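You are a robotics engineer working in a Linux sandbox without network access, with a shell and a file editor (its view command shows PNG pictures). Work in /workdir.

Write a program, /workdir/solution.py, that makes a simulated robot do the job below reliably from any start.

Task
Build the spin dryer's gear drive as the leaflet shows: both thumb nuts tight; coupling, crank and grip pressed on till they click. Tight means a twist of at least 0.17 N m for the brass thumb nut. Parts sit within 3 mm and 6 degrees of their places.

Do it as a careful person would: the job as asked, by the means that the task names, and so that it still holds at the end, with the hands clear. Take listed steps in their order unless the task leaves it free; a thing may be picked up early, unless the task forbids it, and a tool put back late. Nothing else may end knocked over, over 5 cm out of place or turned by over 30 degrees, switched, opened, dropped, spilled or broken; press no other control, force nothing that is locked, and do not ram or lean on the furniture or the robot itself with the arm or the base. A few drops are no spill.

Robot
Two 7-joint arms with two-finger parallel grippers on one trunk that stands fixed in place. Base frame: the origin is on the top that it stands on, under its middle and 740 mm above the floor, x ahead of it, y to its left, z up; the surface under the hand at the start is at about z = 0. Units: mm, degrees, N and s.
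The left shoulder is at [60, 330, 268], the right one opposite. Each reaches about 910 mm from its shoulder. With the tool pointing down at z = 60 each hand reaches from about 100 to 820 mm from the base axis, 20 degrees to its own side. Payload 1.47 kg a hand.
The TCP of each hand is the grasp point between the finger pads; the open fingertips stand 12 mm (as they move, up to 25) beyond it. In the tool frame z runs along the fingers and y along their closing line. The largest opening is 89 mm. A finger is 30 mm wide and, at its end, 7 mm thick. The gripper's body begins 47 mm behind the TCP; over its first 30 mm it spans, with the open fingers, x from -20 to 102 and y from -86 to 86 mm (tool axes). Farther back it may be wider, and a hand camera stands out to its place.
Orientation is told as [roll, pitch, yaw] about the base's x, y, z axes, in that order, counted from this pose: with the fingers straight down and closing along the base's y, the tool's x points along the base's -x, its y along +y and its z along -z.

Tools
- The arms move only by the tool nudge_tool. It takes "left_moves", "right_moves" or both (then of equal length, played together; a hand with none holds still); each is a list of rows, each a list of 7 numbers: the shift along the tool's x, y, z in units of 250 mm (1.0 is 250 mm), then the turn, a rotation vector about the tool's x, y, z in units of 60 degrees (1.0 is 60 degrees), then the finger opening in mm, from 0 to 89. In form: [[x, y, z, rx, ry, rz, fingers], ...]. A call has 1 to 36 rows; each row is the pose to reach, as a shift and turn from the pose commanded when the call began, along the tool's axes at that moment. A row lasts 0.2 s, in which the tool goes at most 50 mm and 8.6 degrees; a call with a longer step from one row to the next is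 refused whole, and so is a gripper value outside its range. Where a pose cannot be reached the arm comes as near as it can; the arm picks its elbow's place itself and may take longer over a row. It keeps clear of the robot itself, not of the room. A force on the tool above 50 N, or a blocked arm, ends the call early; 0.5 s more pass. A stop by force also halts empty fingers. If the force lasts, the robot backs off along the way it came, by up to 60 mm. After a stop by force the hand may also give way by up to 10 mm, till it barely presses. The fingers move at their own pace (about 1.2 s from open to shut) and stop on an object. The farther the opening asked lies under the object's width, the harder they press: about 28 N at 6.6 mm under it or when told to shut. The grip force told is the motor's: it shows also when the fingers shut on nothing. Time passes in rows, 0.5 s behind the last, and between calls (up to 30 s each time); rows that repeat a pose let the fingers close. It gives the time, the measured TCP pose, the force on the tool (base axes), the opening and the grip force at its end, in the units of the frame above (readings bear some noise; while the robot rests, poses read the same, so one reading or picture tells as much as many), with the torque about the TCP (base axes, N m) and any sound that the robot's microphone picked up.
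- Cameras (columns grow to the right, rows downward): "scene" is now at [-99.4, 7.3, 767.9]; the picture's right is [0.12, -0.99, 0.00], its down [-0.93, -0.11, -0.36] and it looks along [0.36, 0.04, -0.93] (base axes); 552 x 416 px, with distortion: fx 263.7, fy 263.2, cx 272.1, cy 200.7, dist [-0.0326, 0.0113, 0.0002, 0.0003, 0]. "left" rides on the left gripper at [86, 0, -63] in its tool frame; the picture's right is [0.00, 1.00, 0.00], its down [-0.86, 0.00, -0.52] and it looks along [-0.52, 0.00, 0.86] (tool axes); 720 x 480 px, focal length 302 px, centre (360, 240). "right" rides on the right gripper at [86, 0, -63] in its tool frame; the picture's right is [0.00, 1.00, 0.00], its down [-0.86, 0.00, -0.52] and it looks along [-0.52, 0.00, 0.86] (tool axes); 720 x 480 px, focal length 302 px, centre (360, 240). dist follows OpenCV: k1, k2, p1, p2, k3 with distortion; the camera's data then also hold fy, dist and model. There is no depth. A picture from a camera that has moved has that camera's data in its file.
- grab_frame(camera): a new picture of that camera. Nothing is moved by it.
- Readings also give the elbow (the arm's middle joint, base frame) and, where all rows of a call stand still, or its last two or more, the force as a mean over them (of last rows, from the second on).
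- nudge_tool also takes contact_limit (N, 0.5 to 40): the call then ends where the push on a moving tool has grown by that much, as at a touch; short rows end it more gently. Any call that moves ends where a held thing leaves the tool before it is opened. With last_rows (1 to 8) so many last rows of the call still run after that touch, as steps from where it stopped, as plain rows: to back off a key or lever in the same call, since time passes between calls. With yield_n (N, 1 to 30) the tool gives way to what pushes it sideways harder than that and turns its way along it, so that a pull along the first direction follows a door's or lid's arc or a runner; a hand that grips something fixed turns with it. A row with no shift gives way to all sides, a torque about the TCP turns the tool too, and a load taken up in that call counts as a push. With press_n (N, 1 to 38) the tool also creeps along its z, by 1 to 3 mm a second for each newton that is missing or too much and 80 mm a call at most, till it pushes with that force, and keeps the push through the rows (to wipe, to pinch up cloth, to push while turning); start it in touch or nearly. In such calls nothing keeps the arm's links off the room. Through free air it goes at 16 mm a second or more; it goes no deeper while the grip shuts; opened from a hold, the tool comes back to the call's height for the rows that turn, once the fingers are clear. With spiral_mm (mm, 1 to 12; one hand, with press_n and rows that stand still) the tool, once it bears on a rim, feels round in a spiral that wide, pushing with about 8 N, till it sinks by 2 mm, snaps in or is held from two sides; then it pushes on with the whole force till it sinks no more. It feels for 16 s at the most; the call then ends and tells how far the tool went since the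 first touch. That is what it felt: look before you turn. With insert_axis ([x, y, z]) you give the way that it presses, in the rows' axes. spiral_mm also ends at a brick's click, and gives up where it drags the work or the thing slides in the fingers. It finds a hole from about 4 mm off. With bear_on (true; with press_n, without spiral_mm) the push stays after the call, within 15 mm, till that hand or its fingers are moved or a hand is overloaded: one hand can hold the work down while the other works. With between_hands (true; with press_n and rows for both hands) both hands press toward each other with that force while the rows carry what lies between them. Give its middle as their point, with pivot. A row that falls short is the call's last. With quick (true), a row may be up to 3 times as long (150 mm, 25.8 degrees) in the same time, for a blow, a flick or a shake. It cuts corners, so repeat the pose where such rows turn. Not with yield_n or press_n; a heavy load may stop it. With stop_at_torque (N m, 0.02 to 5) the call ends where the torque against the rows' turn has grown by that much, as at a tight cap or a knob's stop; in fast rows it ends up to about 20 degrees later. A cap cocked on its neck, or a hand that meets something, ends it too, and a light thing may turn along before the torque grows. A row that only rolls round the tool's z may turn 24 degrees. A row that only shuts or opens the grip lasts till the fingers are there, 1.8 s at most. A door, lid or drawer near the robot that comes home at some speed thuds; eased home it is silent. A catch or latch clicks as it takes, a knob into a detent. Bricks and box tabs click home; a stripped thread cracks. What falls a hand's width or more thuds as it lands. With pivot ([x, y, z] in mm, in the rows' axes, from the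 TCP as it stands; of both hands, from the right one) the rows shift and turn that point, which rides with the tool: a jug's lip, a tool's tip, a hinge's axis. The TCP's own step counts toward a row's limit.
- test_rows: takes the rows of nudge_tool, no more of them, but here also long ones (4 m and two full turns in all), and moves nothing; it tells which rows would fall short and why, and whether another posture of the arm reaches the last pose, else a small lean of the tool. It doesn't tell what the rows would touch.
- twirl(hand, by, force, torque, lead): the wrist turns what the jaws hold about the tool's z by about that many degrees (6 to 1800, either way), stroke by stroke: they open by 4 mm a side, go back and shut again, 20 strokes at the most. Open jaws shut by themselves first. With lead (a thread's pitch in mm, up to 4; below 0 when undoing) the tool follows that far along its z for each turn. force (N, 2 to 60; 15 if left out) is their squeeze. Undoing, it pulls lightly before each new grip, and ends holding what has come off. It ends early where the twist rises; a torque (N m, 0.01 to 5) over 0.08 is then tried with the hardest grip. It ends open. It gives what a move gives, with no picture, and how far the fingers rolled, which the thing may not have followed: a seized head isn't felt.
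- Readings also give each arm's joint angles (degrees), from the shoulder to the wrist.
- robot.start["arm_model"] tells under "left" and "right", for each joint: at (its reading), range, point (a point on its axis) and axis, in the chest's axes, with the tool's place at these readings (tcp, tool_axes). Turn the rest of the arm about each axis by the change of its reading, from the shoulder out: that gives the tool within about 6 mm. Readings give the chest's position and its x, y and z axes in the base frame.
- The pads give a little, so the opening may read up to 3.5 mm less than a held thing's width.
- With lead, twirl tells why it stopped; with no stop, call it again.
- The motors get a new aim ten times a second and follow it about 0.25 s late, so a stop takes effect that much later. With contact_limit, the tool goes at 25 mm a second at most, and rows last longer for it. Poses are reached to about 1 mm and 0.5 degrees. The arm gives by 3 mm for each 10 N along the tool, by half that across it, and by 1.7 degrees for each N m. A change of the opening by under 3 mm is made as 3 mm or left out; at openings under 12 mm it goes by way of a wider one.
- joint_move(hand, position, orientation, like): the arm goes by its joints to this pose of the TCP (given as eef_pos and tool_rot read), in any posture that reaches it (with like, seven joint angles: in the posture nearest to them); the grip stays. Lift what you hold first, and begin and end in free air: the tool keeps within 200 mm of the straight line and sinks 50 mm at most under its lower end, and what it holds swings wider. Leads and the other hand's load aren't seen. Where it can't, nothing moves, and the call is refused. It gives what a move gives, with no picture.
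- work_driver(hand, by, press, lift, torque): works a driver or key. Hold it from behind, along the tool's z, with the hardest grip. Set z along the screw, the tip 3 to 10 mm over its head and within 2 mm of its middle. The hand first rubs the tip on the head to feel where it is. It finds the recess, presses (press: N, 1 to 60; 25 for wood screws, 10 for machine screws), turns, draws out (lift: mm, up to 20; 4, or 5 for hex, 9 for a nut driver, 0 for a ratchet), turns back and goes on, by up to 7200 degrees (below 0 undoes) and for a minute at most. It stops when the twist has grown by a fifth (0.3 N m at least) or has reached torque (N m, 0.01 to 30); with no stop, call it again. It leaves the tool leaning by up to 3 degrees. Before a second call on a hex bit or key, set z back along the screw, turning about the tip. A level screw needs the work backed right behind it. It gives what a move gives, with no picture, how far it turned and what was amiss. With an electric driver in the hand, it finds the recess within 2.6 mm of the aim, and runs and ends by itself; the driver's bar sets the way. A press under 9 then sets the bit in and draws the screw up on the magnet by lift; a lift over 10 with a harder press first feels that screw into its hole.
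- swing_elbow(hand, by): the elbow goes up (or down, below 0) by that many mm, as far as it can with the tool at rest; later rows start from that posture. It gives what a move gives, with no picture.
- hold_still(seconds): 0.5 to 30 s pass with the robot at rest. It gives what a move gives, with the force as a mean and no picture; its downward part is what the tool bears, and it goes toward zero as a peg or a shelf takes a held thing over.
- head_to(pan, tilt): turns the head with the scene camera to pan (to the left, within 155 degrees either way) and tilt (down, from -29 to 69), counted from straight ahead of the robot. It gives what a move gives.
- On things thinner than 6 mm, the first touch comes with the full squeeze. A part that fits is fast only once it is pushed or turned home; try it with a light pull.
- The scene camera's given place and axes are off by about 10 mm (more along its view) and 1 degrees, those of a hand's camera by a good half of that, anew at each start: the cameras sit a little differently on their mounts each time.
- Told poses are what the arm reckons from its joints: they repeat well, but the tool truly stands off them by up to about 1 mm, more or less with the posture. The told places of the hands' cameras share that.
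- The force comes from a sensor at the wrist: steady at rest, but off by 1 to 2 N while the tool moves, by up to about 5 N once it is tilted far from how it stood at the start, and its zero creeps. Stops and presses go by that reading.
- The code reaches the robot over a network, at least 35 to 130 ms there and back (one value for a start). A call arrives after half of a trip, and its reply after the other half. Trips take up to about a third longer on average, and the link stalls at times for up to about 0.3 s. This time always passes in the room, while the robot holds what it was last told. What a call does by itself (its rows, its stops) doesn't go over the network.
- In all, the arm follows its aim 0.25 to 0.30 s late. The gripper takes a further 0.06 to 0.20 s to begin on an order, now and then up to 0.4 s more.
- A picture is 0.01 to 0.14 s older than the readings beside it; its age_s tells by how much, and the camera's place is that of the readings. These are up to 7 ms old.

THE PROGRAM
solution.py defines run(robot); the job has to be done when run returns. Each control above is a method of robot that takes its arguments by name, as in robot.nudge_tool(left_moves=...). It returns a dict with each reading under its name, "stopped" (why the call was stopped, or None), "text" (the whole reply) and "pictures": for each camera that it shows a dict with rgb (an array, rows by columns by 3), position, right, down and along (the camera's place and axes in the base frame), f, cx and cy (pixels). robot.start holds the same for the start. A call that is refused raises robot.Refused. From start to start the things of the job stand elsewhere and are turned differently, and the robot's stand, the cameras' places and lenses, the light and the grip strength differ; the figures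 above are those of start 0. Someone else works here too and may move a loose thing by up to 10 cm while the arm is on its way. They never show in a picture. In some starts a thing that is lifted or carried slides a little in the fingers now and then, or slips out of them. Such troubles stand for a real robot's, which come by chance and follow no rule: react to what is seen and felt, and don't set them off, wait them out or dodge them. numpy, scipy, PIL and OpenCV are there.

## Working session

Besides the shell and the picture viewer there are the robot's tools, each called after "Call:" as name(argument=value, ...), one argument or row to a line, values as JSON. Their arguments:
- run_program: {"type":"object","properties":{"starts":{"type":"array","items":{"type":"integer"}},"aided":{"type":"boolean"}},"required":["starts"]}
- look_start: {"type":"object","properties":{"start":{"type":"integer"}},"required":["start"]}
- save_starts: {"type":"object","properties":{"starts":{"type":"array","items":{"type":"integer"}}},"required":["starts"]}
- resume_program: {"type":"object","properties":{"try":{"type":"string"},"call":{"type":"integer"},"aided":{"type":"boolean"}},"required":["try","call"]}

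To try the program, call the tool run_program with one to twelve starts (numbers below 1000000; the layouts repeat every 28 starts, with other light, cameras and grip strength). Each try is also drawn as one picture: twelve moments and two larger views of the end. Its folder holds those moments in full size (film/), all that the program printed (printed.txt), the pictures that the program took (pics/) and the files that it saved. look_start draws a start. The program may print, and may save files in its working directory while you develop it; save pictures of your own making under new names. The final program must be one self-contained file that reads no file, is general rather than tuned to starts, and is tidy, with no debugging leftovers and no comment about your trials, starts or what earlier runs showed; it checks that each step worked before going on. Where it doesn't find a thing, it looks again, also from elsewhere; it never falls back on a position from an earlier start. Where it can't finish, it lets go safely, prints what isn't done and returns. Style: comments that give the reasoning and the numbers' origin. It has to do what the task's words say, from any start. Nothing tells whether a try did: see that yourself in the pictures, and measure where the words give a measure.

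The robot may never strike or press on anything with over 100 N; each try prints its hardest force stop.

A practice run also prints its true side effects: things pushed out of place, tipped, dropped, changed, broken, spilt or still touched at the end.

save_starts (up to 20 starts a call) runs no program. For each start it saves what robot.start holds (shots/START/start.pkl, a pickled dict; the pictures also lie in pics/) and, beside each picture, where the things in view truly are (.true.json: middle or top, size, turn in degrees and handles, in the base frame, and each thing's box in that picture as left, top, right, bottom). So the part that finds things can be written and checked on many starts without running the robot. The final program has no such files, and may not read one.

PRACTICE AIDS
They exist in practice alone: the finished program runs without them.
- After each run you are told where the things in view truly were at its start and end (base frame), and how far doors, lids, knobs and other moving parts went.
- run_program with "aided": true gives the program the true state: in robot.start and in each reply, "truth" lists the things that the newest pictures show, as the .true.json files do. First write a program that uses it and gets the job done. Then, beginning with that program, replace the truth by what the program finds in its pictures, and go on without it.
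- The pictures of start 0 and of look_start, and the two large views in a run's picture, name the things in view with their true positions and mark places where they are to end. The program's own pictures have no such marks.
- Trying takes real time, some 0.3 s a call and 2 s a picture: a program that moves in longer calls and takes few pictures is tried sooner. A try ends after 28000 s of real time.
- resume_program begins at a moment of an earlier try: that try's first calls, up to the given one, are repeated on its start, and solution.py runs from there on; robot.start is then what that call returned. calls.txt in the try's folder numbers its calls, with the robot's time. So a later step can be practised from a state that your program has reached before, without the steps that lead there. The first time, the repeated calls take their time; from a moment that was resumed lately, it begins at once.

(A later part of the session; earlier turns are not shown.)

```bash
cd /workdir && cat src/c_vision.py src/d_room.py; cat dev/x_common.py dev/x3.py dev/x6.py dev/tr.sh dev/pics.py
```

```text
# ---------------------------------------------------------------------------------------------
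# Matching bodies to pictures by their edges
# ---------------------------------------------------------------------------------------------

def told_pose(picture):
    T = shift(*picture["position"])
    T[:3, :3] = Rotation.from_matrix(np.array([picture[k] for k in ("right", "down", "along")]).T).as_matrix()
    return T


class View:
    """One picture, taken from pose."""

    def __init__(self, picture, pose, hiding=()):
        self.rgb = picture["rgb"]
        self.image = cv2.GaussianBlur(self.rgb.astype(np.float32), (0, 0), 0.6)
        self.pose = pose
        self.eye = self.pose[:3, 3]
        self.f = np.array([picture["f"], picture.get("fy", picture["f"])])
        self.centre = np.array([picture["cx"], picture["cy"]]) - 0.5  # pixel middles are whole
        self.dist = picture.get("dist")
        self.size = np.array(self.rgb.shape[1::-1])
        self.hiding = list(hiding)  # (body, pose) of what the hand itself puts into the picture

    def project(self, points):
        C = (points - self.eye) @ self.pose[:3, :3]
        p = C[..., :2] / np.maximum(C[..., 2:], 1.0)
        if self.dist is not None:
            r2 = np.minimum((p * p).sum(-1, keepdims=True), 2.5)
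            p = p * (1 + self.dist[0] * r2 + self.dist[1] * r2 ** 2)
        return p * self.f + self.centre

    def shows(self, pixels, border=3):
        return ((pixels > border) & (pixels < self.size - 1 - border)).all(-1)

    def colours(self, pixels):
        p = pixels.astype(np.float32)
        return cv2.remap(self.image, p[..., 0], p[..., 1], cv2.INTER_LINEAR,
                         borderMode=cv2.BORDER_REPLICATE)

    def contour(self, body, T, others=(), step=2.0):
        """Points on the body's visible edges, about step pixels apart, with their image normals."""
        starts, ends = [], []
        for k, lump in enumerate(body.solids + body.rims):
            if k < len(body.solids):
                flat = self.project(carry(T, lump)).astype(np.float32)
                lump = lump[cv2.convexHull(flat, returnPoints=False)[:, 0]]
            starts.append(lump)
            ends.append(np.roll(lump, -1, 0))
        A, B = np.vstack(starts), np.vstack(ends)
        along = self.project(carry(T, B)) - self.project(carry(T, A))
        length = norm(along, axis=1) + 1e-9
        run = np.r_[0, np.cumsum(np.minimum(length, 1000))]
        at = np.arange(step / 2, run[-1], step)
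        k = np.searchsorted(run, at) - 1
        own = A[k] + (B - A)[k] * ((at - run[k]) / np.diff(run)[k])[:, None]
        normals = (along[:, ::-1] * [1, -1] / length[:, None])[k]
        points = carry(T, own)
        seen = self.shows(self.project(points))
        eye = carry(inv(T), self.eye)
        seen[seen] = ~body.hides(eye, 2 * own[seen] - eye if body.matt else own[seen], -0.12)
        for other, U in self.hiding + list(others):
            back = inv(U)
            seen[seen] = ~other.hides(carry(back, self.eye), carry(back, points[seen]), 0.7)
        return points[seen], normals[seen]

    def edges(self, pixels, normals, reach):
        """The offset of the strongest near edge along each normal, and its strength from 0 to 1."""
        t = np.arange(-reach - 1, reach + 1.01, 0.5)
        line = pixels[:, None] + t[None, :, None] * normals[:, None]
        sideways = normals[:, None, ::-1] * [-1, 1]
        profile = sum(self.colours(line + s * sideways) for s in (-0.8, 0, 0.8)) / 3
        g = norm(profile[:, 2:] - profile[:, :-2], axis=2)
        t = t[2:-2]
        peak = (g[:, 1:-1] >= g[:, :-2]) & (g[:, 1:-1] > g[:, 2:])
        k = np.argmax(peak * g[:, 1:-1] * np.exp(-(t / reach) ** 2), axis=1)
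        a, b, c = (g[np.arange(len(g)), k + i] for i in range(3))
        offset = t[k] + 0.25 * (a - c) / np.minimum(a - 2 * b + c, -1e-6)
        return offset, np.where(peak.any(1), np.clip(b / 12, 0, 1), 0)  # 12 grey levels: beyond grain

    def agreement(self, body, T, others):
        """For points on the body's visible edges, from 0 to 1: how well the picture bears them out."""
        points, normals = self.contour(body, T, others)
        if len(points) < 10:
            return np.zeros(1)
        offset, strength = self.edges(self.project(points), normals, 2.0)
        return strength * np.exp(-(offset / 0.8) ** 2)

    def match(self, body, T, others=()):
        return float(self.agreement(body, T, others).mean())

    def support(self, body, T, others=()):
        """The same by length instead of by share, beyond what chance gives."""
        return float((self.agreement(body, T, others) - 0.15).sum())

    def misfit(self, group, others, width, nudges):
        """For points on the edges of a group: how each small motion moves them, where the picture has them, how clearly."""
        found = [self.contour(b, U, [*others, *group[:k], *group[k + 1:]]) for k, (b, U) in enumerate(group)]
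        points, normals = (np.vstack(column) for column in zip(*found))
        if not len(points):
            return np.zeros((0, len(nudges))), [], []
        pixels = self.project(points)
        moves = [((self.project(carry(nudge, points)) - pixels) * normals).sum(1) for nudge in nudges]
        return np.transpose(moves), *self.edges(pixels, normals, width)

    def fit(self, body, T, sigma, frame=None, others=(), riders=(), reach=6, also=()):
        """The pose near T in which the body's edges lie on those in this picture, and in the views also.

        sigma tells how far it may be shifted and turned along the axes of frame (0: not at all).
        others stand in the way, riders move with it, and reach is the first search width in pixels.
        """
        frame = shift(*T[:3, 3]) if frame is None else frame
        sigma = np.array(sigma, float)
        free = np.nonzero(sigma)[0]
        x = np.zeros(6)

        def motion(x):
            return frame @ shift(*x[:3]) @ turn(*x[3:]) @ inv(frame)

        for width in [w for w in (30, 25, 20, 15, 10, 6, 4, 3, 2, 1.5, 1.5) if w <= reach]:
            now = motion(x)
            group = [(b, now @ U) for b, U in [(body, T), *riders]]
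            nudges = [motion(x + 0.01 * np.eye(6)[k]) @ inv(now) for k in free]
            found = [view.misfit(group, others, width, nudges) for view in (self, *also)]
            moves, offset, strength = (np.concatenate(column) for column in zip(*found))
            J = moves / 0.01
            step = np.zeros(len(free))
            for power in (1, 1, 1, 2, 2, 2):  # edges that don't agree count less and less
                w = strength / (1 + ((offset - J @ step) / (width / 4)) ** 2) ** power
                step = np.linalg.solve(J.T @ (J * w[:, None]) + np.diag(sigma[free] ** -2),
                                       J.T @ (w * offset) - x[free] / sigma[free] ** 2)
            x[free] += step
        return motion(x) @ T

    def outline(self, body, T):
        """The body's convex lumps as polygons in the picture."""
        return [cv2.convexHull(self.project(carry(T, v)).astype(np.float32))[:, 0] for v in body.lumps]

    def cover(self, things):
        """The pixels that these (body, pose) take up."""
        polygons = [p for body, T in things for p in self.outline(body, T)]
        return filled(polygons, self.size) > 0

    def at_height(self, pixel, z):
        """Where a pixel's line of sight passes that height (for the hand cameras: no distortion)."""
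        ray = (pixel - self.centre) / self.f @ self.pose[:3, :2].T + self.pose[:3, 2]
        return self.eye + ray * (z - self.eye[2]) / np.minimum(ray[..., 2:], -1e-3)


def filled(polygons, size):
    mask = np.zeros(size[::-1], np.uint8)
    for p in polygons:
        cv2.fillConvexPoly(mask, np.clip(p * 16, -1e6, 1e6).round().astype(np.int32), 1, shift=4)
    return mask


def disc(width):
    return cv2.getStructuringElement(cv2.MORPH_ELLIPSE, (width, width))

# ---------------------------------------------------------------------------------------------
# The room: wherever a camera sees the bench's top, its line of sight was free
# ---------------------------------------------------------------------------------------------

class Room:
    CELL = 5.0
    SIZE = np.array([1400, 840])  # of the top, as the scene camera shows it
    LEVELS = (0, 25, 50, 80, 120, 170, 220)
    TALL = 280  # what has not been seen may be as tall as the leaflet, the tallest thing here

    def __init__(self):
        self.cells = np.moveaxis(np.mgrid[-600:1100:self.CELL, -1200:1200:self.CELL, :1][..., 0], 0, -1)
        self.height = np.full(self.cells.shape[:2], self.TALL, np.float32)
        self.votes = np.zeros_like(self.height)  # of the pictures, for and against each cell being top
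        self.walls = self.edges = np.zeros((0, 3))  # (nx, ny, d): inside while n . p < d
        self.slabs = []

    def find_top(self, view):
        """Set view.top: smooth stretches, outside the mask view.blind, with the colour of the top.

        The top is bluer than walls, floor and leaflet by 0.25 and more in log colour; coloured
        light moves its own colour by up to 0.25, but gently.
        """
        L = np.log(cv2.GaussianBlur(view.image, (0, 0), 1.4) + 8)
        slope = np.hypot(*(norm(cv2.Sobel(L, -1, *way), axis=2) for way in ((1, 0), (0, 1)))) / 8
        smooth = (slope < 0.035) & ~view.blind
        known = self.height == 0
        if not known.any():  # the robot stands on the top
            known = norm(self.cells - [150, 0, 0], axis=2) < 250
        pixels = view.project(self.cells[known])
        u, v = pixels[view.shows(pixels)].round().astype(int).T
        view.top = np.zeros_like(smooth)
        if smooth[v, u].sum() < 50:
            return
        L = L - np.median(L[v, u][smooth[v, u]], axis=0)
        blue, green = L @ [-2, 1, 1], L @ [-1, 2, -1]
        _, labels, stats, _ = cv2.connectedComponentsWithStats(np.uint8(smooth & (blue > -0.3)), connectivity=4)
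        areas = stats[:, cv2.CC_STAT_AREA] / labels.size
        for k in np.nonzero(areas > 0.004)[0][1:]:
            patch = labels == k
            # The leaflet's drawings have the top's colour too, but lie over no known top.
            if np.median(blue[patch]) > -0.15 and abs(np.median(green[patch])) < 0.12 and (
                    areas[k] > 0.04 or patch[v, u].sum() > 20):
                view.top |= patch

    def learn(self, view):
        pixels = view.project(self.cells)
        shown = view.shows(pixels)
        u, v = pixels[shown].round().astype(int).T
        self.votes[shown] += np.where(view.top, 1, -0.7 * ~view.blind)[v, u]  # less against: things hide the top
        for z in self.LEVELS:
            i, j = np.nonzero(self.height > z)
            pixels = view.project(self.cells[i, j] + [0, 0, z])
            shown = view.shows(pixels)
            u, v = pixels[shown].round().astype(int).T
            free = view.top[v, u]
            self.height[i[shown][free], j[shown][free]] = z

    def outline(self, robot_balls):
        """Work out the top's four edges, and the walls that may rise at them."""
        seen = self.cells[cv2.morphologyEx(np.uint8(self.votes > 0), cv2.MORPH_OPEN, disc(5)) > 0]

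        def most_covered(yaw):
            tiles = (carry(turn(z=yaw), seen)[:, :2] // 20).astype(int) + 90
            counts = np.bincount(tiles @ [180, 1], minlength=180 ** 2).reshape(180, 180)
            middle = divmod(uniform_filter(counts / 1.0, self.SIZE // 20 + 1, mode="constant").argmax(), 180)
            return seen[(abs(tiles - middle) <= self.SIZE // 40).all(1), :2]

        # In bright light a pale wall can pass for the top, so only as much counts as the top can cover.
        top = max(map(most_covered, range(0, 180, 2)), key=len)
        corners = cv2.boxPoints(cv2.minAreaRect(top.astype(np.float32))).astype(float)
        self.middle = np.r_[corners.mean(0), 0]
        out = (corners + np.roll(corners, 1, 0)) / 2 - self.middle[:2]
        normals = out / norm(out, axis=1, keepdims=True)
        self.edges = np.c_[normals, np.zeros(4)]
        for edge, (x, y) in zip(self.edges, normals):
            # An edge is where a fifth of the top's strips reach: fewer may be a patch of wall taken for top.
            strips = top @ [-y, x] // 25
            edge[2] = np.percentile([(top[strips == k] @ [x, y]).max() for k in np.unique(strips)], 80)
        # The long side at the robot's back is open. At the others a wall may rise, though not
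        # through where the arms stood at the start.
        back = np.argmin(normals[:, 0] / norm(out, axis=1))
        self.front_edge, self.walls = self.edges[back], np.delete(self.edges, back, 0)
        middles, radii = robot_balls
        self.walls[:, 2] = np.maximum(self.walls[:, 2], (middles[:, :2] @ self.walls[:, :2].T + radii[:, None]).max(0))

    def chart(self, things):
        """Work out the distances to all that is not one of the known things."""
        for body, T in things:
            near = norm(self.cells - T[:3, 3] * [1, 1, 0], axis=2) < body.radius + norm(body.middle[:2]) + 20
            gaps = [body.distance(carry(inv(T), self.cells[near] + [0, 0, z])) for z in (5, 18)]
            self.height[near] *= np.min(gaps, axis=0) > 15
        height = self.height * (self.inside(self.front_edge[None], self.cells) > 20)
        height *= cv2.morphologyEx(np.uint8(height > 0), cv2.MORPH_OPEN, disc(13))  # narrower is a part or a shadow
        self.slabs = []
        for below, z in zip(self.LEVELS, self.LEVELS[1:] + (self.TALL,)):
            solid = np.uint8(height > below)
            outside, inside = (cv2.distanceTransform(m, cv2.DIST_L2, cv2.DIST_MASK_PRECISE) for m in (1 - solid, solid))
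            self.slabs.append((z, (outside - inside) * self.CELL))

    def index(self, points):
        k = ((points[..., :2] - self.cells[0, 0, :2]) / self.CELL).round().astype(int)
        return tuple(np.moveaxis(np.clip(k, 0, np.array(self.height.shape) - 1), -1, 0))

    def distance(self, points):
        """From each point to the nearest obstacle that stands on the top; below 0 inside."""
        at, gaps = self.index(points), []
        for z, plan in self.slabs:
            beside, over = plan[at], points[..., 2] - z
            gaps.append(np.where((beside > 0) & (over > 0), np.hypot(beside, over), np.maximum(beside, over)))
        return np.min(gaps, axis=0)

    @staticmethod
    def inside(lines, points):
        return (lines[:, 2] - points[..., :2] @ lines[:, :2].T).min(-1)


# ---------------------------------------------------------------------------------------------
# Finding things by colour, shape and edges
# ---------------------------------------------------------------------------------------------

def tints(view):
    """Each pixel against the top around it, in log colour: brightness, warmth and greenness."""
    L, top = np.log(view.image + 8), view.top.astype(np.float32)
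    small = cv2.resize(np.dstack([L * top[..., None], top]), None, fx=0.25, fy=0.25, interpolation=cv2.INTER_AREA)
< truncated lines 286-376 >
...cells)
    mass = uniform_filter(np.clip(votes - 0.25, 0, 1), int(min(body.radius, 60) / cell) * 2 + 1)

    def fill(turns, places):
        at = (inside @ turns.swapaxes(-1, -2) + places[..., None, :] - corner) / cell
        return map_coordinates(votes, np.moveaxis(at, -1, 0), order=1, cval=-1).mean(-1)

    def refined(T, reach, sigma=(4, 4, 4, 20, 20, 20), odds=1.0):
        T = views[0].fit(body, T, sigma, shift(*carry(T, body.middle)), others, reach=reach, also=views[1:])
        edges = np.mean([view.match(body, T, others) for view in views])
        score = odds * edges * np.clip(votes_at(carry(T, inside + body.middle)).mean() + 0.3, 0, 1)
        floor = carry(T, body.points)[:, 2].min()
        if abs(floor) < 5:
            return score * min(1, 1.15 - abs(floor) / 10), shift(z=-floor) @ T
        return score * (1 if floor > 0 and gap(body, T, others) < 5 else 0.4), T  # nothing floats

    for _ in range(3):
        peak = cells[np.unravel_index(mass.argmax(), mass.shape)]
        mass[norm(cells - peak, axis=-1) < 1.5 * body.radius] = -1
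        # Random poses each climb to where the body is best filled with its tint; then the edges decide.
        turns = Rotation.random(300, RANDOM).as_matrix()
        places = peak + RANDOM.normal(0, body.radius / 6, (300, 3))
        fills = fill(turns, places)
        for stride in np.geomspace(body.radius / 4, 0.7, 80):
            new_turns = Rotation.from_rotvec(RANDOM.normal(0, stride / body.radius, (300, 3))).as_matrix() @ turns
            new_places = places + RANDOM.normal(0, stride / 2, (300, 3))
            new_fills = fill(new_turns, new_places)
            k = new_fills > fills
            turns[k], places[k], fills[k] = new_turns[k], new_places[k], new_fills[k]
        for k in [k for k in np.argsort(-fills)[:16] if fills[k] > 0.2]:
            T = shift(*places[k])
            T[:3, :3] = turns[k]
            found.append(refined(T @ shift(*-body.middle), 6))
    found.sort(key=lambda one: -one[0])
    for _, T in found[:3]:
        level = framed(turn(z=heading(T[:, 0])), T @ shift(*body.middle)) @ shift(*-body.middle)
        found += [refined(U, 6) for U in (level, body.flipped(level, 0))]
        found += [refined(U, 4) for U in [T] + [body.flipped(T, axis) for axis in range(3)]]
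    found += [refined(T, 6, *how) for T in likely for how in ((), ((4, 4, 2, 0, 0, 10), 1.1))]
    levers = np.sqrt(body.radius ** 2 - (np.ptp(body.points, axis=0) / 2) ** 2).clip(12)
    for _ in range(16):  # shaking it by about 4 mm frees the best one from neighbouring edges
        shake = shift(*body.middle + RANDOM.normal(0, 2, 3)) @ turn(*RANDOM.normal(0, 230 / levers)) @ shift(*-body.middle)
        found.append(refined(max(found, key=lambda one: one[0])[1] @ shake, 6))
    if KINDS[kind].two_ended:  # its drum fits either way up; the right way explains more edges
        score, T = max(found, key=lambda one: one[0])
        drum_middle = shift(*body.lumps[0].mean(0))
        rivals = [refined(T @ drum_middle @ turn(x=180) @ turn(z=a) @ inv(drum_middle), 4) for a in (0, 40, 80)]
        found.append((score + 0.01, max([T] + [U for other, U in rivals if other > 0.7 * score],
                                        key=lambda U: sum(view.support(body, U, others) for view in views))))
    return found

# ---- development only
import pickle,time,os
np.set_printoptions(precision=2,suppress=True,linewidth=170)
NAMES={'red pinion':'pinion','white double gear':'white','black spacer':'spacer','yellow crank gear':'yellow','silver bridge plate':'bridge','brass thumb nut':'nut','green coupling':'coupling','grey crank':'crank','black crank grip':'grip'}
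LOG=open('log.txt','w')
def log(*a): print(*a,file=LOG,flush=True)
def _pack(r):
    r=dict(r); r['pictures']={k:{**p,'rgb':cv2.imencode('.png',p['rgb'],[cv2.IMWRITE_PNG_COMPRESSION,1])[1]} for k,p in (r.get('pictures') or {}).items()}; return r
def _unpack(r):
    if isinstance(r,str): return r
    r=dict(r); r['pictures']={k:{**p,'rgb':cv2.imdecode(p['rgb'],1)} for k,p in r['pictures'].items()}; return r
def tape(folder):
    out=[]
    with open(folder+'/tape.pkl','rb') as f:
        while True:
            try: out.append(pickle.load(f))
            except EOFError: return out
class Spy:
    """Logs and records calls; with /workdir/dev/resume.txt ('folder call') the first calls come from that try's tape."""
    def __init__(s,r,old=None):
        s.r=r; s.Refused=r.Refused; s.n=0; s.old=old or []; s.out=open('tape.pkl','wb')
        if old is None and 'arm_model' not in r.start or old is None and r.start['time_s']>0:
            folder,n=open('/workdir/dev/resume.txt').read().split(); s.old=tape('/workdir/runs/'+folder)[:int(n)+1]
        s.start=_unpack(s.old[0][1]) if s.old else r.start
        s.truth=s.start.get('truth'); pickle.dump(('start',_pack(s.start)),s.out)
    def __getattr__(s,name):
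        def call(**kw):
            s.n+=1; f1=lambda v:' '.join('%g'%x for x in np.round(np.ravel(v),1)+0.)
            short=' '.join(f'{k[0]}{len(v)}[{f1(np.array(v[-1])*[250,250,250,60,60,60,1])}]' if k.endswith('_moves') else f'{k}={f1(v) if isinstance(v,list) else v}' for k,v in kw.items() if k not in('like','position','orientation'))
            if s.n<len(s.old):
                if s.old[s.n][0]!=name: log('TAPE MISMATCH',s.n,name,s.old[s.n][0]); raise SystemExit('tape mismatch')
                r=_unpack(s.old[s.n][1])
            else:
                try: r=getattr(s.r,name)(**kw)
                except s.Refused as x: r=str(x)
            pickle.dump((name,r if isinstance(r,str) else _pack(r)),s.out); s.out.flush()
            if isinstance(r,str): log('#%d'%s.n,name,short,kw.get('position'),kw.get('orientation'),'REFUSED',r); raise s.Refused(r)
            if r.get('truth'): s.truth=r['truth']
            h=kw.get('hand') or ('left' if 'left_moves' in kw else 'right')
            if 'time_s' in r:
                extra=[l for l in r['text'].split('\n') if not l.startswith(('time_s','left_','right_','chest','head pan','left joints allow','right joints allow')) and l!=r['stopped']]
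                st=(r['stopped'] or '').replace('the force on the tool changed by as much as was asked','touch').split('; the commanded pose')[0].replace('stopped in ','')
                log('#%d'%s.n,name[:5],short,'| t%.0f'%r['time_s'],f1(r[h+'_eef_pos']),'/',f1(r[h+'_tool_rot']),'F',f1(r[h+'_force']),'Tz',r[h+'_wrist_torque'][2],'w',r[h+'_grip_width'],r[h+'_grip_force'],('q '+f1(np.round(r[h+'_joint angles']))) if name=='joint_move' else '','STOP '+st if st else '',' | '.join(extra)[:500])
            else: log('#%d'%s.n,name[:5],short,r['text'][:300] if name!='grab_frame' else '')
            return r
        return call

import traceback
exec(open('/workdir/dev/draw.py').read())
def show(T): return 'None' if T is None else f'{T[:3,3].round(1)} y{heading(T[:,0]):.1f} t{tilt(T):.1f}'
N=[0]
def save(b,v,items,name,others=()):
    name=f'{b.robot.n:03d}_{name}'
    try: tile([draw(v,items,3,20,others=others),draw(v,items,3,20,others=others,dots=False)],name+'.png')
    except Exception as e: log('draw',e)
    pickle.dump(dict(rgb=v.rgb,pose=v.pose,tool=v.tool,side=[k for k,a in b.arms.items() if getattr(a,'view',None) is v][0] if any(getattr(a,'view',None) is v for a in b.arms.values()) else None,items=[T for _,T in items],opening=[a.opening for a in b.arms.values()],all=[(p.key,p.pose,p.placed) for p in [b.base]+b.parts]),open(name+'.pkl','wb'))
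def truth(b,part,T):
    if not b.robot.truth or T is None: return ''
    c=carry(T,part.body.middle)
    ts=[t for t in b.robot.truth if NAMES.get(t['name'])==part.key]
    if not ts: return 'TRUTH unseen'
    t=min(ts,key=lambda t:norm(np.array(t['centre'])-c))
    return f"TRUTH d{(c-np.array(t['centre'])).round(1)} y{t['yaw']} t{t['tilt']} z{t['foot_top_z']}"
_look=Arm.look
def look(s,picture=None):
    s.view=_look(s,picture); return s.view
Arm.look=look
_print=print
def print(*a,**k):
    if 'file' in k: _print(*a,**k)
    else: _print('!!',*a,file=LOG,flush=True)
class Dev(Fitter):
    def find_again(s,view,part,first):
        T0=part.pose
        if part.placed: return super().find_again(view,part,first)
        try: super().find_again(view,part,first)
        finally:
            T=T0 if part.pose is None else part.pose; o=s.things([part])
            log('  seen',part.key,show(part.pose),'d',(T-T0)[:2,3].round(1),'m%.2f'%view.match(part.body,T,o),truth(s,part,T)); save(s,view,[(part.body,T)],part.key+'_seen',o)
    def take(s,arm,part,G,width,opening):
        log('TAKE',part.key,arm.side,G[:3,3].round(1),'lean %.0f'%(180-tilt(G)),'rate %.1f'%s.rate(arm.side,[part.pose@G],opening,[part])[0],'cpu %.0f'%time.process_time())
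        super().take(arm,part,G,width,opening); h=arm.load[1]; T=arm.view.tool@h
        log('  held',h[:3,3].round(1),'m%.2f'%arm.view.match(part.body,T),truth(s,part,T)); save(s,arm.view,[(part.body,T)],part.key+'_shut')
    def regard_load(s,arm,view):
        part,h0=arm.load
        try: T=super().regard_load(arm,view)
        except Trouble: save(s,view,[(part.body,view.tool@h0)],part.key+'_loadbad'); log(truth(s,part,view.tool@h0)); raise
        log('  load',arm.load[1][:3,3].round(1),turn_of(arm.load[1]@inv(h0)).round(1),'m%.2f'%view.match(part.body,T),truth(s,part,T)); save(s,view,[(part.body,T)],part.key+'_load'); return T
    def regard_base(s,view,hiding=()):
        super().regard_base(view,hiding); log('  base',show(s.base.pose),'m%.2f'%view.match(FITTINGS,s.base.pose,[*hiding,*s.things([s.base])]),' '.join(f'{p.key}:{s.mark_spin(p.key):.0f}({abs(p.votes):.2f})' for p in s.parts if p.placed and p.kind.mark))
    def regard_crank(s,view,hiding):
        super().regard_crank(view,hiding); c=s.part('crank'); log('  crank',show(inv(s.seat(c))@c.pose),'m%.2f'%view.match(c.body,c.pose,hiding)); save(s,view,[(c.body,c.pose)],'crank_on',hiding)
    def mount(s,arm,spin):
        part=arm.load[0]; log('MOUNT',part.key,'spin %.0f'%spin,'rate %.1f'%s.rate(arm.side,[s.seat(part)@turn(z=spin)@inv(arm.load[1])],arm.opening+8)[0]); super().mount(arm,spin)
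    def insert(s,arm,z,slack):
        p=arm.pose; log('  insert to z %.1f'%z); super().insert(arm,z,slack); log('  gap %.1f'%(arm.pose[2,3]-z),'side',(arm.pose-p)[:2,3].round(1))
    def set_down(s,arm,side): log('SETDOWN',arm.load[0].key,side); super().set_down(arm,side)
    def inspect(s,view,part):
        T0=part.pose
        try: return super().inspect(view,part)
        finally:
            T=T0 if part.pose is None else part.pose; o=s.things([part])
            log('  INSPECT',part.key,show(inv(s.seat(part))@T),'m%.2f'%view.match(part.body,T,o),truth(s,part,T)); save(s,view,[(part.body,T)],part.key+'_after',o)
    def screw(s,nut): log('SCREW'); super().screw(nut)
    def press(s,part): log('PRESS',part.key); super().press(part)
    def search(s,views=()):
        s.searches=getattr(s,'searches',0)+1
        if s.searches>CAP-5: raise RuntimeError('too many searches')
        log('SEARCH'); super().search(views); log('  found',' '.join(p.key+str(p.pose[:2,3].round())+('' if tilt(p.pose)<5 else 't%.0f'%tilt(p.pose)) for p in [s.base]+s.parts if p.pose is not None and not p.placed))
    def attempt(s,step,*a):
        r=super().attempt(step,*a); s.troubles=getattr(s,'troubles',0)+bool(r)
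        if s.troubles>CAP: raise RuntimeError('too many troubles')
        return r
    def drag(s,part): log('DRAG',part.key); super().drag(part)
    def aim_crank(s): log('AIM'); super().aim_crank()
    def circle(s,place):
        log('CIRCLE',place.round()); views=super().circle(place); s.circ=(views,place,s.things()); return views
_fs=free_sightings
def free_sightings(views,kind,near,others,on_top):
    t0=time.process_time(); res=_fs(views,kind,near,others,on_top); score,T=max(res,key=lambda o:o[0],default=(0,None)); b=BENCH[0]; part=b.part(kind)
    log('  FREE',kind,'%.2f'%score,show(T),'on base',show(None if T is None else inv(b.base.pose)@T),truth(b,part,T),'%.0fs'%(time.process_time()-t0))
    name=f'{b.robot.n:03d}_{kind}_free'
    pickle.dump(dict(views=[(cv2.imencode('.png',v.rgb)[1],v.pose,v.tool,v.f,v.centre,np.packbits(v.blind),np.packbits(v.top)) for v in views],kind=kind,near=near,on_top=on_top,T=T,truth=b.robot.truth,
        things=[(p.key,p.pose) for p in [b.base]+b.parts if p.pose is not None]+[('rest',U) for _,U in b.rest]),open(name+'.pkl','wb'))
    if T is not None: tile([draw(v,[(part.body,T)],2,40,others=others) for v in views],name+'.png')
    return res
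BENCH=[]; CAP=45
def run(robot):
    robot=Spy(robot); b=Dev(robot); BENCH.append(b)
    try: b.build(); b.let_go()
    except Exception: _print('\n'.join(l for l in traceback.format_exc().split('\n') if '^^' not in l)[-500:])
    _print('done:',sum(p.done for p in b.parts),'troubles',getattr(b,'troubles',0),'cpu %.0f'%time.process_time())

# lets parts fall on purpose while the hand moves, to practise the recovery
CAP=80
class Dev(Dev):
    def __init__(s,robot):
        super().__init__(robot); s.rng=np.random.default_rng(int(robot.start['pictures']['scene']['rgb'].sum())%100000)
        s.stage={p:s.rng.random()<.75 for p in s.parts}
    def follow(s,arm,route):
        if arm.load and s.stage[arm.load[0]]:
            P=frames(arm.side,sweep(route))[2][:,:3,3]; run=np.r_[0,np.cumsum(norm(np.diff(P,axis=0),axis=1))]
            if run[-1]>100:
                s.stage[arm.load[0]]=False; step=s.rng.uniform(25,48); at=np.arange(step,run[-1],step)[:20]
                k=s.rng.integers(1,max(len(at)-1,2)); at=at[:k+3]
                poses=[framed(arm.pose,shift(*[np.interp(a,run,P[:,i]) for i in range(3)])) for a in at]
                log('FUMBLE',arm.load[0].key,'throw',poses[min(k,len(at)-1)][:3,3].round(),round(step*5))
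                arm.play(poses,[0 if i<k else arm.opening+10 for i in range(len(at))]); arm.set_fingers(arm.asked); arm.set_fingers(0); raise Blocked('the held thing left the tool')
        super().follow(arm,route)
#!/bin/bash
# compact list of a try's troubles
for f in "$@"; do echo -n "== ${f##*/}: "; grep -n "^!!\|^FUMBLE\|^DRAG" $f/log.txt | grep -v "^[0-9]*:!! the held thing" | sed -E 's/!! (the )?//; s/FUMBLE ([a-z]*) ([a-z]*).*/\n F-\1-\2/; s/(red|double gear|black|crank gear|silver|plate|brass thumb|green|grey) //g; s/ out of the fingers//; s/is not where it was/gone/; s/lies otherwise than it seemed/otherwise/; s/; the commanded.*//; s/did not get there: stopped[^:]*:/stop/' | cut -c1-70 | tr '\n' ';' | sed 's/; F-/ F-/g'; echo; done
# pics.py folder call... : the pictures of these calls, and the truth of some things
exec(open('/workdir/dev/replay.py').read())
tp=tape('/workdir/runs/'+sys.argv[1]); ims=[]
for n in sys.argv[3:]:
    r=_unpack(tp[int(n)][1]); (c,p),=r['pictures'].items(); ims.append(p['rgb'])
    print(n,[(t['centre'],t['yaw'],t['tilt'],t['foot_top_z']) for t in r.get('truth',[]) if sys.argv[2] in t['name']])
tile(ims,'dev/v.png',1450)
```

```bash
cd /workdir && dev/tr.sh runs/040_start133 runs/040_start131 runs/040_start135 runs/040_start137 | cut -c1-1500; cat dev/replay.py dev/m.py; sed -n '/^def tints/,/^    mass = /p' src/d_room.py
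```

```text
== 040_start133: 49: F-pinion-throw;54:pinion slipped;175: F-white-throw;180:white slipped;237: F-spacer-throw;242:spacer slipped;298: F-yellow-throw;303:yellow slipped;421: F-bridge-throw;426:bridge slipped;508: F-nut-throw;513:nut slipped;552:fingers missed the nut;568:nut gone;579:DRAG nut;580:no hand can get at the nut;705: F-nut-throw;710:nut slipped;867: F-crank-throw;872:crank slipped;982:right hand stop the force on the tool changed by as much as was as;989:crank grip otherwise;996:crank grip otherwise;1003:crank grip otherwise;1010:crank grip otherwise;1017:crank grip otherwise;1024:crank grip otherwise;1031:crank grip otherwise;1038:crank grip otherwise;1045:crank grip otherwise;1052:crank grip otherwise;
== 040_start131: 40: F-pinion-throw;45:pinion slipped;195: F-yellow-throw;200:yellow slipped;266: F-bridge-throw;271:bridge slipped;387:bridge gone;393:there is no room to look from several sides;422:DRAG bridge;428:bridge gone;435:there is no room to look from several sides;444:there is no room to look from several sides;579:bridge gone;594:bridge gone;613:bridge gone;635:bridge gone;735:bridge gone;899: F-nut-throw;904:nut slipped;1055: F-coupling-throw;1060:coupling slipped;1077:coupling otherwise;1114:coupling otherwise;1125:coupling otherwise;1137:coupling otherwise;1149:coupling otherwise;1161:coupling otherwise;1173:coupling otherwise;1184:coupling otherwise;1195:coupling otherwise;1206:coupling otherwise;
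== 040_start135: 50: F-pinion-throw;55:pinion slipped;117:pinion slipped;152:pinion slipped;296: F-white-throw;301:white slipped;384:spacer slipped;449: F-yellow-throw;454:yellow slipped;594: F-bridge-throw;599:bridge slipped;656:DRAG bridge;663:bridge gone;667:there is no room to look from several sides;759:DRAG bridge;760:no hand can get at the bridge plate;762:there is no room to look from several sides;824:DRAG bridge;833:bridge otherwise;836:DRAG bridge;841:bridge otherwise;844:DRAG bridge;849:bridge otherwise;852:DRAG bridge;874:DRAG bridge;899:DRAG bridge;904:bridge otherwise;907:DRAG bridge;933:DRAG bridge;955:there is no room to look from several sides;997:DRAG bridge;1002:bridge otherwise;1005:DRAG bridge;1032:DRAG bridge;1039:bridge otherwise;1042:DRAG bridge;1050:bridge otherwise;1053:DRAG bridge;1062:bridge otherwise;1065:DRAG bridge;1070:bridge otherwise;1073:DRAG bridge;1078:bridge otherwise;
== 040_start137: 104: F-spacer-throw;109:spacer slipped;132:right hand stop the force on the tool changed by as much as was as;234: F-yellow-throw;239:yellow slipped;298: F-bridge-throw;303:bridge slipped;394: F-nut-throw;399:nut slipped;503: F-nut-throw;508:nut slipped;520:DRAG nut;543:DRAG nut;544:no hand can get at the nut;555:DRAG nut;561:nut gone;575:DRAG nut;583:nut gone;598:DRAG nut;624:DRAG nut;625:no hand can get at the nut;650:DRAG nut;651:no hand can get at the nut;660:DRAG nut;689:DRAG nut;690:no hand can get at the nut;713:DRAG nut;714:no hand can get at the nut;730:DRAG nut;731:no hand can get at the nut;744:nut gone;759:DRAG nut;765:nut otherwise;776:nut gone;866:not found: nut;880:DRAG nut;881:no hand can get at the nut;973:not found: nut;985:DRAG nut;986:no hand can get at the nut;1023:nut gone;1040:DRAG nut;1041:no hand can get at the nut;1073:nut gone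;1105:nut gone;1119:DRAG nut;1120:no hand can get at the nut;
# offline: rebuild the room from a try's pictures (first n calls) 
exec(open('/workdir/dev/dv.py').read())
os.chdir('/tmp'); exec(open('/workdir/dev/x_common.py').read()); os.chdir('/workdir')
def rebuild(folder,n=10**9):
    tp=tape('/workdir/runs/'+folder)[:n]
    class R:
        class Refused(Exception): pass
        start=_unpack(tp[0][1])
    b=Fitter(R); b.scan_scene(R.start['pictures']['scene'])
    for s,a in b.arms.items(): b.room.learn(b.study(a,R.start['pictures'][s]))
    for name,r in tp[1:]:
        r=_unpack(r)
        if isinstance(r,str): continue
        if name=='grab_frame':
            (c,p),=r['pictures'].items()
            if c=='scene': b.scan_scene(p)
            else: b.room.learn(b.study(b.arms[c],p))
        else:
            for a in b.arms.values(): a.read(r)
    b.chart(); return b
def roommap(b,out='dev/v.png'):
    H=np.max([z*(plan<0) for z,plan in b.room.slabs],axis=0)
    im=cv2.applyColorMap(np.uint8(H*0.9),cv2.COLORMAP_JET)[...,::-1].copy(); im[b.room.inside(b.room.walls,b.room.cells)<0]//=2
    for body,T in b.things()+STAND:
        P=carry(T,body.points); P=P[P[:,2]<330]; im[b.room.index(P)]=255
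    Image.fromarray(cv2.resize(im[::-1,::-1],None,fx=2,fy=2,interpolation=0)).save(out)
# montage of the left halves (overlay) of saved pictures: m.py folder name...
import sys,glob,numpy as np,cv2
from PIL import Image
exec(open('/workdir/dev/draw.py').read().split('def tile')[1].join(['def tile','']))
f=glob.glob('/workdir/runs/'+sys.argv[1]+'*')[0]; ims=[]
for n in sys.argv[2:]:
    p=sorted(glob.glob(f'{f}/{n}*.png'))[0]; im=np.array(Image.open(p).convert('RGB'))
    h,w=im.shape[:2]
    im=im[:,:w//2] if w>900 or (im[:,:w//2]==im[:,w-w//2:]).all(2).mean()>.5 else im[:h//2]
    s=min(1,520/max(im.shape[:2])); im=cv2.resize(im,None,fx=s,fy=s,interpolation=cv2.INTER_AREA).copy()
    cv2.putText(im,p.split('/')[-1][:-4],(3,14),0,.5,(255,255,0),1); ims.append(im)
tile(ims,'/workdir/dev/v.png')
def tints(view):
    """Each pixel against the top around it, in log colour: brightness, warmth and greenness."""
    L, top = np.log(view.image + 8), view.top.astype(np.float32)
    small = cv2.resize(np.dstack([L * top[..., None], top]), None, fx=0.25, fy=0.25, interpolation=cv2.INTER_AREA)
    spread = sum(weight * cv2.GaussianBlur(small, (0, 0), s) for weight, s in ((1, 2.5), (1e-2, 8), (1e-4, 30)))
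    D = L - cv2.resize(spread[..., :3] / (spread[..., 3:] + 1e-20), tuple(view.size))
    return cv2.GaussianBlur(D, (0, 0), 0.6) @ np.float32([[1 / 3, 1, -0.5], [1 / 3, 0, 1], [1 / 3, -1, -0.5]])


def tinted(view, kind):
    low, high = np.array(KINDS[kind].tint).T
    return ((view.tints > low) & (view.tints < high)).all(2)


def overlay(view, signs, scale, body, T, slide):
    """Slide the body's outline over signs (+1 tinted, -1 not): how well it fills, and the pose then."""
    polygons = [p * scale for p in view.outline(body, T)]
    low, high = np.vstack(polygons).min(0).astype(int) - 5, np.vstack(polygons).max(0).astype(int) + 6
    shape = filled([p - low for p in polygons], high - low)
    inner, around = cv2.erode(shape, disc(3)), cv2.dilate(shape, disc(7)) - shape
    stamp = np.float32(inner / max(inner.sum(), 1) - around / max(around.sum(), 1)) / 2
    rows, columns = (np.arange(low[k] - slide, high[k] + slide) for k in (1, 0))
    fits = cv2.matchTemplate(signs.take(rows, 0, mode="clip").take(columns, 1, mode="clip"), stamp, cv2.TM_CCORR)
    _, best, _, where = cv2.minMaxLoc(fits)
    middle = carry(T, body.middle)
    moved = view.at_height(view.project(middle) + (np.array(where) - slide) / scale, middle[2])
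    return best, shift(*(moved - middle)) @ T


def in_sight(view, body, T, blind):
    shape = cv2.dilate(filled([p + 200 for p in view.outline(body, T)], view.size + 400), disc(7)) > 0
    return np.pad(blind, 200, constant_values=True)[shape].sum() < 0.07 * shape.sum()


def sightings(view, kind, blind, where, odds=0.75):
    """(score, pose) of whatever looks like that kind, outside the mask blind, at places where(point)."""
    body, rests = KINDS[kind].body, KINDS[kind].rests
    mask = tinted(view, kind) & ~blind
    signs = np.float32(2 * mask - 1) * ~blind
    signs[[0, -1]] = signs[:, [0, -1]] = 0
    blobs = cv2.morphologyEx(np.uint8(mask), cv2.MORPH_OPEN, disc(3))
    count, labels, stats, middles = cv2.connectedComponentsWithStats(cv2.dilate(blobs, disc(3)))
    found = []
    for k in range(1, count):
        middle = view.at_height(middles[k], 15)
        pixel = np.dot(middle - view.eye, view.pose[:3, 2]) / view.f[0]  # its size there, in mm
        if not (0.4 < max(stats[k, 2:4]) * pixel / body.radius < 5 and where(middle)):
            continue
        rim = cv2.dilate(np.uint8(labels == k), disc(25)) > cv2.dilate(np.uint8(labels == k), disc(15))
        if view.top[rim].mean() < 0.25:  # a part has the top around it
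            continue
        scale = min(1, max(pixel / 1.5, 14 * pixel / body.radius))
        scaled = cv2.resize(signs, None, fx=scale, fy=scale, interpolation=cv2.INTER_AREA)
        step = int(np.clip(600 / body.radius, 6, 20))
        guesses = []
        for rest in rests:
            for spin in range(0, 360, 360 if KINDS[kind].round and abs(rest[2, 2]) > 0.99 else step):
                T = turn(z=spin) @ rest
                own = carry(T, body.middle)
                T = shift(*(view.at_height(middles[k], own[2]) - own)) @ T
                fill, T = overlay(view, scaled, scale, body, T, int(0.7 * body.radius / pixel * scale) + 2)
                guesses.append((fill * (1 if np.isclose(rest[2, 2], rests[0][2, 2], atol=0.1) else odds), T))
        guesses.sort(key=lambda guess: -guess[0])
        tried = [(fill, view.fit(body, T, [4, 4, 0, 0, 0, 6], shift(*carry(T, body.middle))))
                 for fill, T in guesses[:6] if fill > max(0.4, guesses[0][0] - 0.15)]
        if tried:
            score, T = max(((fill * view.match(body, T), T) for fill, T in tried), key=lambda one: one[0])
            if in_sight(view, body, T, blind):  # else it may be a piece of something else
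                found.append((score, T))
    return found


def tint_signs(view, kind, others):
    """For each pixel 1 if it may show that kind, -1 if it doesn't, and 0 if there is no telling."""
    tint = tinted(view, kind)
    signs = np.float32(2 * tint - 1) * ~view.blind
    for cover in (view.cover([thing]) for thing in others):  # it may be behind them, or look like them
        signs[cover & (~tint | (tint[cover].sum() > 0.4 * cover.sum()))] = 0
    return signs


def free_sightings(views, kind, near, others, likely):
    """(score, pose) for a part that may lie anyhow on or against the others, from pictures all round near.

    The poses likely are tried in any case.
    """
    body, corner, cell = KINDS[kind].body, np.r_[near[:2] - 200, -4], 4
    signs, inside, found = [tint_signs(view, kind, others) for view in views], body.filling(80) - body.middle, []

    def votes_at(points):
        return np.mean([map_coordinates(sign, np.moveaxis(view.project(points)[..., ::-1], -1, 0), order=1)
                        for view, sign in zip(views, signs)], axis=0)

    cells = corner + cell * np.moveaxis(np.mgrid[:100, :100, :34], 0, -1)
    votes = votes_at(cells)
    mass = uniform_filter(np.clip(votes - 0.25, 0, 1), int(min(body.radius, 60) / cell) * 2 + 1)
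```

```bash
cd /workdir && sed -n '975,1020p' runs/040_start133/log.txt | grep -v "^#"; sed -n '1060,1150p' runs/040_start131/log.txt | grep -v "^#"; python3 dev/m.py 040_start133 716 721 725 729
```

```text
TAKE grip right [ 0.  19.3 40.4] lean 62 rate 25.6 cpu 313
  seen grip [ 503.1 -518.1   10.9] y18.3 t90.0 d [5.2 4.4] m0.76 TRUTH d[ 0.1  1.9 -0.1] y-72.0 t90 z[0.0, 22.0]
!! the right hand did not get there: stopped in row 18 (right hand): the force on the tool changed by as much as was asked; the commanded pose now lies on the row's line, as far along as the tool got
TAKE grip right [ 0.  21.8 27.2] lean 83 rate 25.5 cpu 315
  seen grip [ 514.4 -554.6   10.9] y-161.9 t90.0 d [ 11.2 -36.5] m0.56 TRUTH d[-0.5  1.4 -0.1] y-72.0 t90 z[0.0, 22.0]
!! the black crank grip lies otherwise than it seemed
TAKE grip right [ 0.  19.3 38.3] lean 69 rate 8.1 cpu 317
  seen grip [ 503.3 -520.4   10.9] y18.8 t90.0 d [-11.   34.2] m0.73 TRUTH d[ 0.5 -0.3 -0.1] y-72.0 t90 z[0.0, 22.0]
!! the black crank grip lies otherwise than it seemed
TAKE grip right [ 0.  21.8 27.2] lean 83 rate 25.2 cpu 318
  seen grip [ 514.5 -554.6   10.9] y-162.1 t90.0 d [ 11.2 -34.2] m0.55 TRUTH d[-0.3  1.5 -0.1] y-72.0 t90 z[0.0, 22.0]
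!! the black crank grip lies otherwise than it seemed
TAKE grip right [ 0.  19.2 41.6] lean 55 rate 8.4 cpu 320
  seen grip [ 503.6 -520.7   10.9] y18.8 t90.0 d [-10.9  33.9] m0.69 TRUTH d[ 0.7 -0.6 -0.1] y-72.0 t90 z[0.0, 22.0]
!! the black crank grip lies otherwise than it seemed
TAKE grip right [ 0.  21.8 27.2] lean 83 rate 25.2 cpu 322
  seen grip [ 514.7 -554.9   10.9] y-161.5 t90.0 d [ 11.1 -34.3] m0.57 TRUTH d[-0.3  1.  -0.1] y-72.0 t90 z[0.0, 22.0]
!! the black crank grip lies otherwise than it seemed
TAKE grip right [ 0.  19.3 38.3] lean 69 rate 8.0 cpu 323
!! the green coupling slipped out of the fingers
CIRCLE [238. -19. 167.]
  FREE coupling 0.48 [ 246.4 -128.4    0.4] y4.1 t2.1 on base [148.4 -52.1   0.3] y62.6 t2.1 TRUTH d[-23.5  88.9 -80.6] y53.0 t0 z[81.0, 97.0] 5s
TAKE coupling left [ 0.   0.  28.5] lean 0 rate 18.6 cpu 333
  seen coupling [ 244.7 -127.9   16.4] y-176.2 t177.9 d [-1.7  0.5] m0.52 TRUTH d[-25.3  88.8 -80.6] y53.0 t0 z[81.0, 97.0]
!! the green coupling lies otherwise than it seemed
TAKE coupling left [ -0.   -7.7 -13.6] lean 157 rate 25.7 cpu 336
  seen coupling [ 246.2 -129.4   16.4] y-175.6 t177.9 d [ 1.5 -1.5] m0.54 TRUTH d[-23.8  87.3 -80.6] y53.0 t0 z[81.0, 97.0]
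  seen coupling [ 245.9 -129.3   16.4] y-176.2 t177.9 d [-0.3  0.1] m0.39 TRUTH d[-24.1  87.4 -80.6] y53.0 t0 z[81.0, 97.0]
  held [-2.3  0.  15.2] m0.32 TRUTH d[ -2.   11.4 -76.6] y137.0 t180 z[77.0, 93.0]
SETDOWN coupling left
  load [-2.1  0.  15.1] [ 0. -0. -0.] m0.56 TRUTH d[-0.8 -0.1  2.7] y-110.0 t92 z[19.0, 51.0]
TAKE coupling right [  0.  -19.1  18.6] lean 69 rate 25.5 cpu 341
  seen coupling [ 309.7 -247.    10.8] y72.2 t90.0 d [ 9.7 -7. ] m0.58 TRUTH d[-2.9  1.4 -0.2] y-99.0 t87 z[-3.0, 25.0]
!! the green coupling lies otherwise than it seemed
TAKE coupling left [ -0.  -13.4  23.4] lean 20 rate 17.9 cpu 344
  seen coupling [ 298.9 -243.5   10.8] y-108.6 t90.0 d [-10.8   3.5] m0.43 TRUTH d[ 1.5 -0.  -0.2] y-99.0 t87 z[-3.0, 25.0]
!! the green coupling lies otherwise than it seemed
TAKE coupling right [  0.  -19.1  18.6] lean 69 rate 25.5 cpu 347
  seen coupling [ 309.6 -247.1   10.8] y72.9 t90.0 d [10.7 -3.6] m0.55 TRUTH d[-3.   1.3 -0.2] y-99.0 t87 z[-3.0, 25.0]
!! the green coupling lies otherwise than it seemed
TAKE coupling left [ -0.  -13.4  23.4] lean 20 rate 18.2 cpu 350
  seen coupling [ 298.9 -243.4   10.8] y-108.4 t90.0 d [-10.7   3.7] m0.42 TRUTH d[ 1.5  0.1 -0.2] y-99.0 t87 z[-3.0, 25.0]
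!! the green coupling lies otherwise than it seemed
```

View /workdir/dev/v.png

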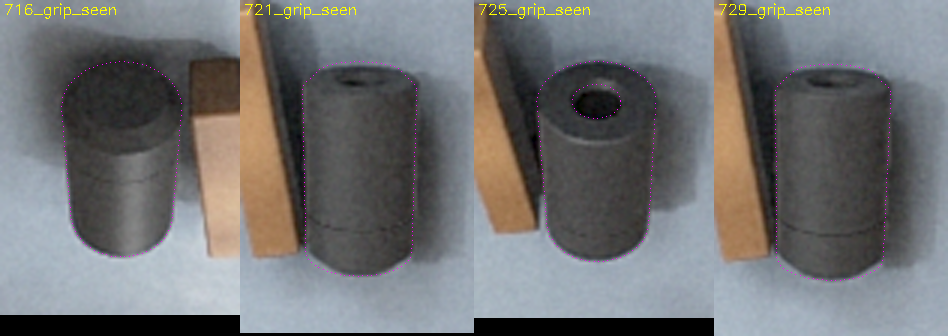

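```bash
cd /workdir && cp -r src /tmp/src_ctx11 && cat dev/dv.py dev/ed.py && ls dev | tr '\n' ' ' && cat src/a_geometry.py | sed -n '1,143p'
```

```text
# offline helpers: loads the source modules into one namespace
import glob,pickle,time,sys,os,json
from PIL import Image
for _f in sorted(glob.glob('/workdir/src/[a-y]_*.py')): exec(compile(open(_f).read(),_f,'exec'))
exec(open('/workdir/dev/draw.py').read())
np.set_printoptions(precision=2,suppress=True,linewidth=170)
def toolpose(last,h):
    T=shift(*last[h+'_eef_pos']);T[:3,:3]=Rotation.from_euler('xyz',last[h+'_tool_rot'],degrees=True).as_matrix();return T@TOOL_DOWN
def sub(f,a,b,n=1):
    f='/workdir/'+f; s=open(f).read(); assert s.count(a)>=1,(f,a); open(f,'w').write(s.replace(a,b,n))
def between(f,a,b,new):
    f='/workdir/'+f; s=open(f).read(); i=s.index(a); j=s.index(b,i) if b else len(s); open(f,'w').write(s[:i]+new+s[j:])
bases.pkl build.sh cal0.pkl cal1.pkl crop.py draw.py dv.py e_head.py ed.py ex1.py ex2.py ex3.py ex4.py ex5.py fv.py g1.py g10.py g11.py g12.py g13.py g14.py g16.py g2.py g3.py g4.py g5.py g6.py g7.py g8.py g9.py geo1.py geo2.py geo3.py geo4.py geo5.py geo6.py hull.pkl k1.py k2.py kin0.py lib0.py m.py m2.py m3.py m4.py m5.py m6.py m7.py m8.py m9.py mock.py mont.py mont0.png mont1.png mont2.png mp.py p1.py p10.py p2.py p3.py p4.py p4.sh p5.py p6.py p7.py p8.py p9.py pics.py r1.py r2.py r3.py r4.py replay.py resume.txt s1.py s2.py s3.py seg.sh t1.py t2.py t3.py t4.py t5.py t6.py t7.py tr.sh truth.py v.png v2.png v3.png vis0.py vw.py w.png w2.png x1.py x2.py x3.py x4.py x5.py x6.py x_common.py x_room0.py """Build the spin dryer's gear drive.

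The hand cameras find the base and the ten parts by matching measured models to edges and colours.
In the leaflet's order each part is then taken, stood up if it lies, and lowered onto its pin by
feel. The nuts are screwed down to a measured twist; coupling, crank and grip are pressed till
their click is heard. A part that has been moved or has fallen is looked for and taken anew.
"""

import itertools
import re

import cv2
import numpy as np
from scipy.ndimage import map_coordinates, uniform_filter
from scipy.sparse import csr_matrix
from scipy.sparse.csgraph import dijkstra
from scipy.spatial import ConvexHull, KDTree
from scipy.spatial.transform import Rotation

# ---------------------------------------------------------------------------------------------
# Poses: 4 x 4 matrices, in mm and degrees
# ---------------------------------------------------------------------------------------------

inv = np.linalg.inv
norm = np.linalg.norm
RANDOM = np.random.default_rng(0)
TOOL_DOWN = np.diag([-1.0, 1, -1, 1])  # the tool's axes at roll = pitch = yaw = 0


def shift(x=0.0, y=0.0, z=0.0):
    T = np.eye(4)
    T[:3, 3] = x, y, z
    return T


def turn(x=0.0, y=0.0, z=0.0):
    """The turn about a rotation vector."""
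    T = np.eye(4)
    T[:3, :3] = cv2.Rodrigues(np.radians(np.array([x, y, z], float)))[0]
    return T


def turn_of(T):
    return Rotation.from_matrix(T[:3, :3]).as_rotvec(degrees=True)


def carry(T, points):
    return np.asarray(points, float) @ T[:3, :3].T + T[:3, 3]


def heading(v):
    return np.degrees(np.arctan2(v[1], v[0]))


def tilt(T):
    return np.degrees(np.arccos(np.clip(T[2, 2], -1, 1)))


def wrap(angle, period=360.0):
    return (angle + period / 2) % period - period / 2


def framed(axes, origin):
    """The frame with the axes of one pose and the origin of another."""
    T = axes.copy()
    T[:3, 3] = origin[:3, 3]
    return T


# ---------------------------------------------------------------------------------------------
# Bodies: convex solids and sharp rims, used both to match pictures and to keep clear of things
# ---------------------------------------------------------------------------------------------

def ring(r, z, x=0.0, y=0.0, n=32):
    a = np.arange(n) * 2 * np.pi / n
    return np.c_[x + r * np.cos(a), y + r * np.sin(a), np.full(n, float(z))]


def lathe(profile, x=0.0, y=0.0, n=32):
    return np.vstack([ring(r, z, x, y, n) for r, z in profile])


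def drum(r, z0, z1, x=0.0, y=0.0, n=32):
    return lathe([(r, z0), (r, z1)], x, y, n)


def box(xs, ys, zs):
    return np.array(list(itertools.product(xs, ys, zs)), float)


class Body:
    """solids show their outline, rims are closed lines, and cores only hide and obstruct.

    A matt body shows no edges against itself.
    """

    def __init__(self, solids=(), rims=(), cores=(), matt=False):
        self.solids, self.rims, self.matt = list(solids), list(rims), matt
        self.lumps = lumps = self.solids + list(cores)
        planes = [np.unique(ConvexHull(v).equations.round(4), axis=0) for v in lumps]
        self.first = np.cumsum([0] + [len(p) for p in planes[:-1]])
        self.planes = np.vstack(planes).astype(np.float32)
        self.points = np.vstack(lumps + self.rims)
        self.middle = (self.points.min(0) + self.points.max(0)) / 2
        self.radius = norm(self.points - self.middle, axis=1).max()

    def heights(self, points):
        return self.planes[:, :3] @ points.T.astype(np.float32) + self.planes[:, 3:]

    def distance(self, points):
        """A lower bound of each point's distance, below 0 inside."""
        far = norm(points - self.middle, axis=1) - self.radius
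        near = far < 100
        if near.any():
            far[near] = np.maximum.reduceat(self.heights(points[near]), self.first).min(0)
        return far

    def filling(self, count):
        """Points spread through the body."""
        points = RANDOM.uniform(self.points.min(0), self.points.max(0), (30 * count, 3))
        return points[self.distance(points) < 0][:count]

    def flipped(self, T, axis):
        """The pose T, turned by half about one of the body's own axes through its middle."""
        return T @ shift(*self.middle) @ turn(*180 * np.eye(3)[axis]) @ shift(*-self.middle)

    def hides(self, eye, points, swell):
        """Which lines of sight pass through the body, made thicker by swell."""
        at_eye = self.heights(eye[None]) - np.float32(swell)
        at_end = self.heights(points) - np.float32(swell)
        with np.errstate(divide="ignore", invalid="ignore"):
            t = at_eye / (at_eye - at_end)
        enter = np.maximum.reduceat(np.where(at_eye > 0, np.where(at_end > 0, 2, t), 0), self.first)
        leave = np.minimum.reduceat(np.where(at_end > 0, t, 1), self.first)
        return (enter < leave).any(0)


def gap(body, T, things):
    """About the least distance from a body to any of these (body, pose)."""
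    points = carry(T, np.vstack([body.points, body.filling(200)]))
    return min((min(other.distance(carry(inv(U), points)).min(), body.distance(carry(inv(T) @ U, other.points)).min())
                for other, U in things), default=np.inf)
```

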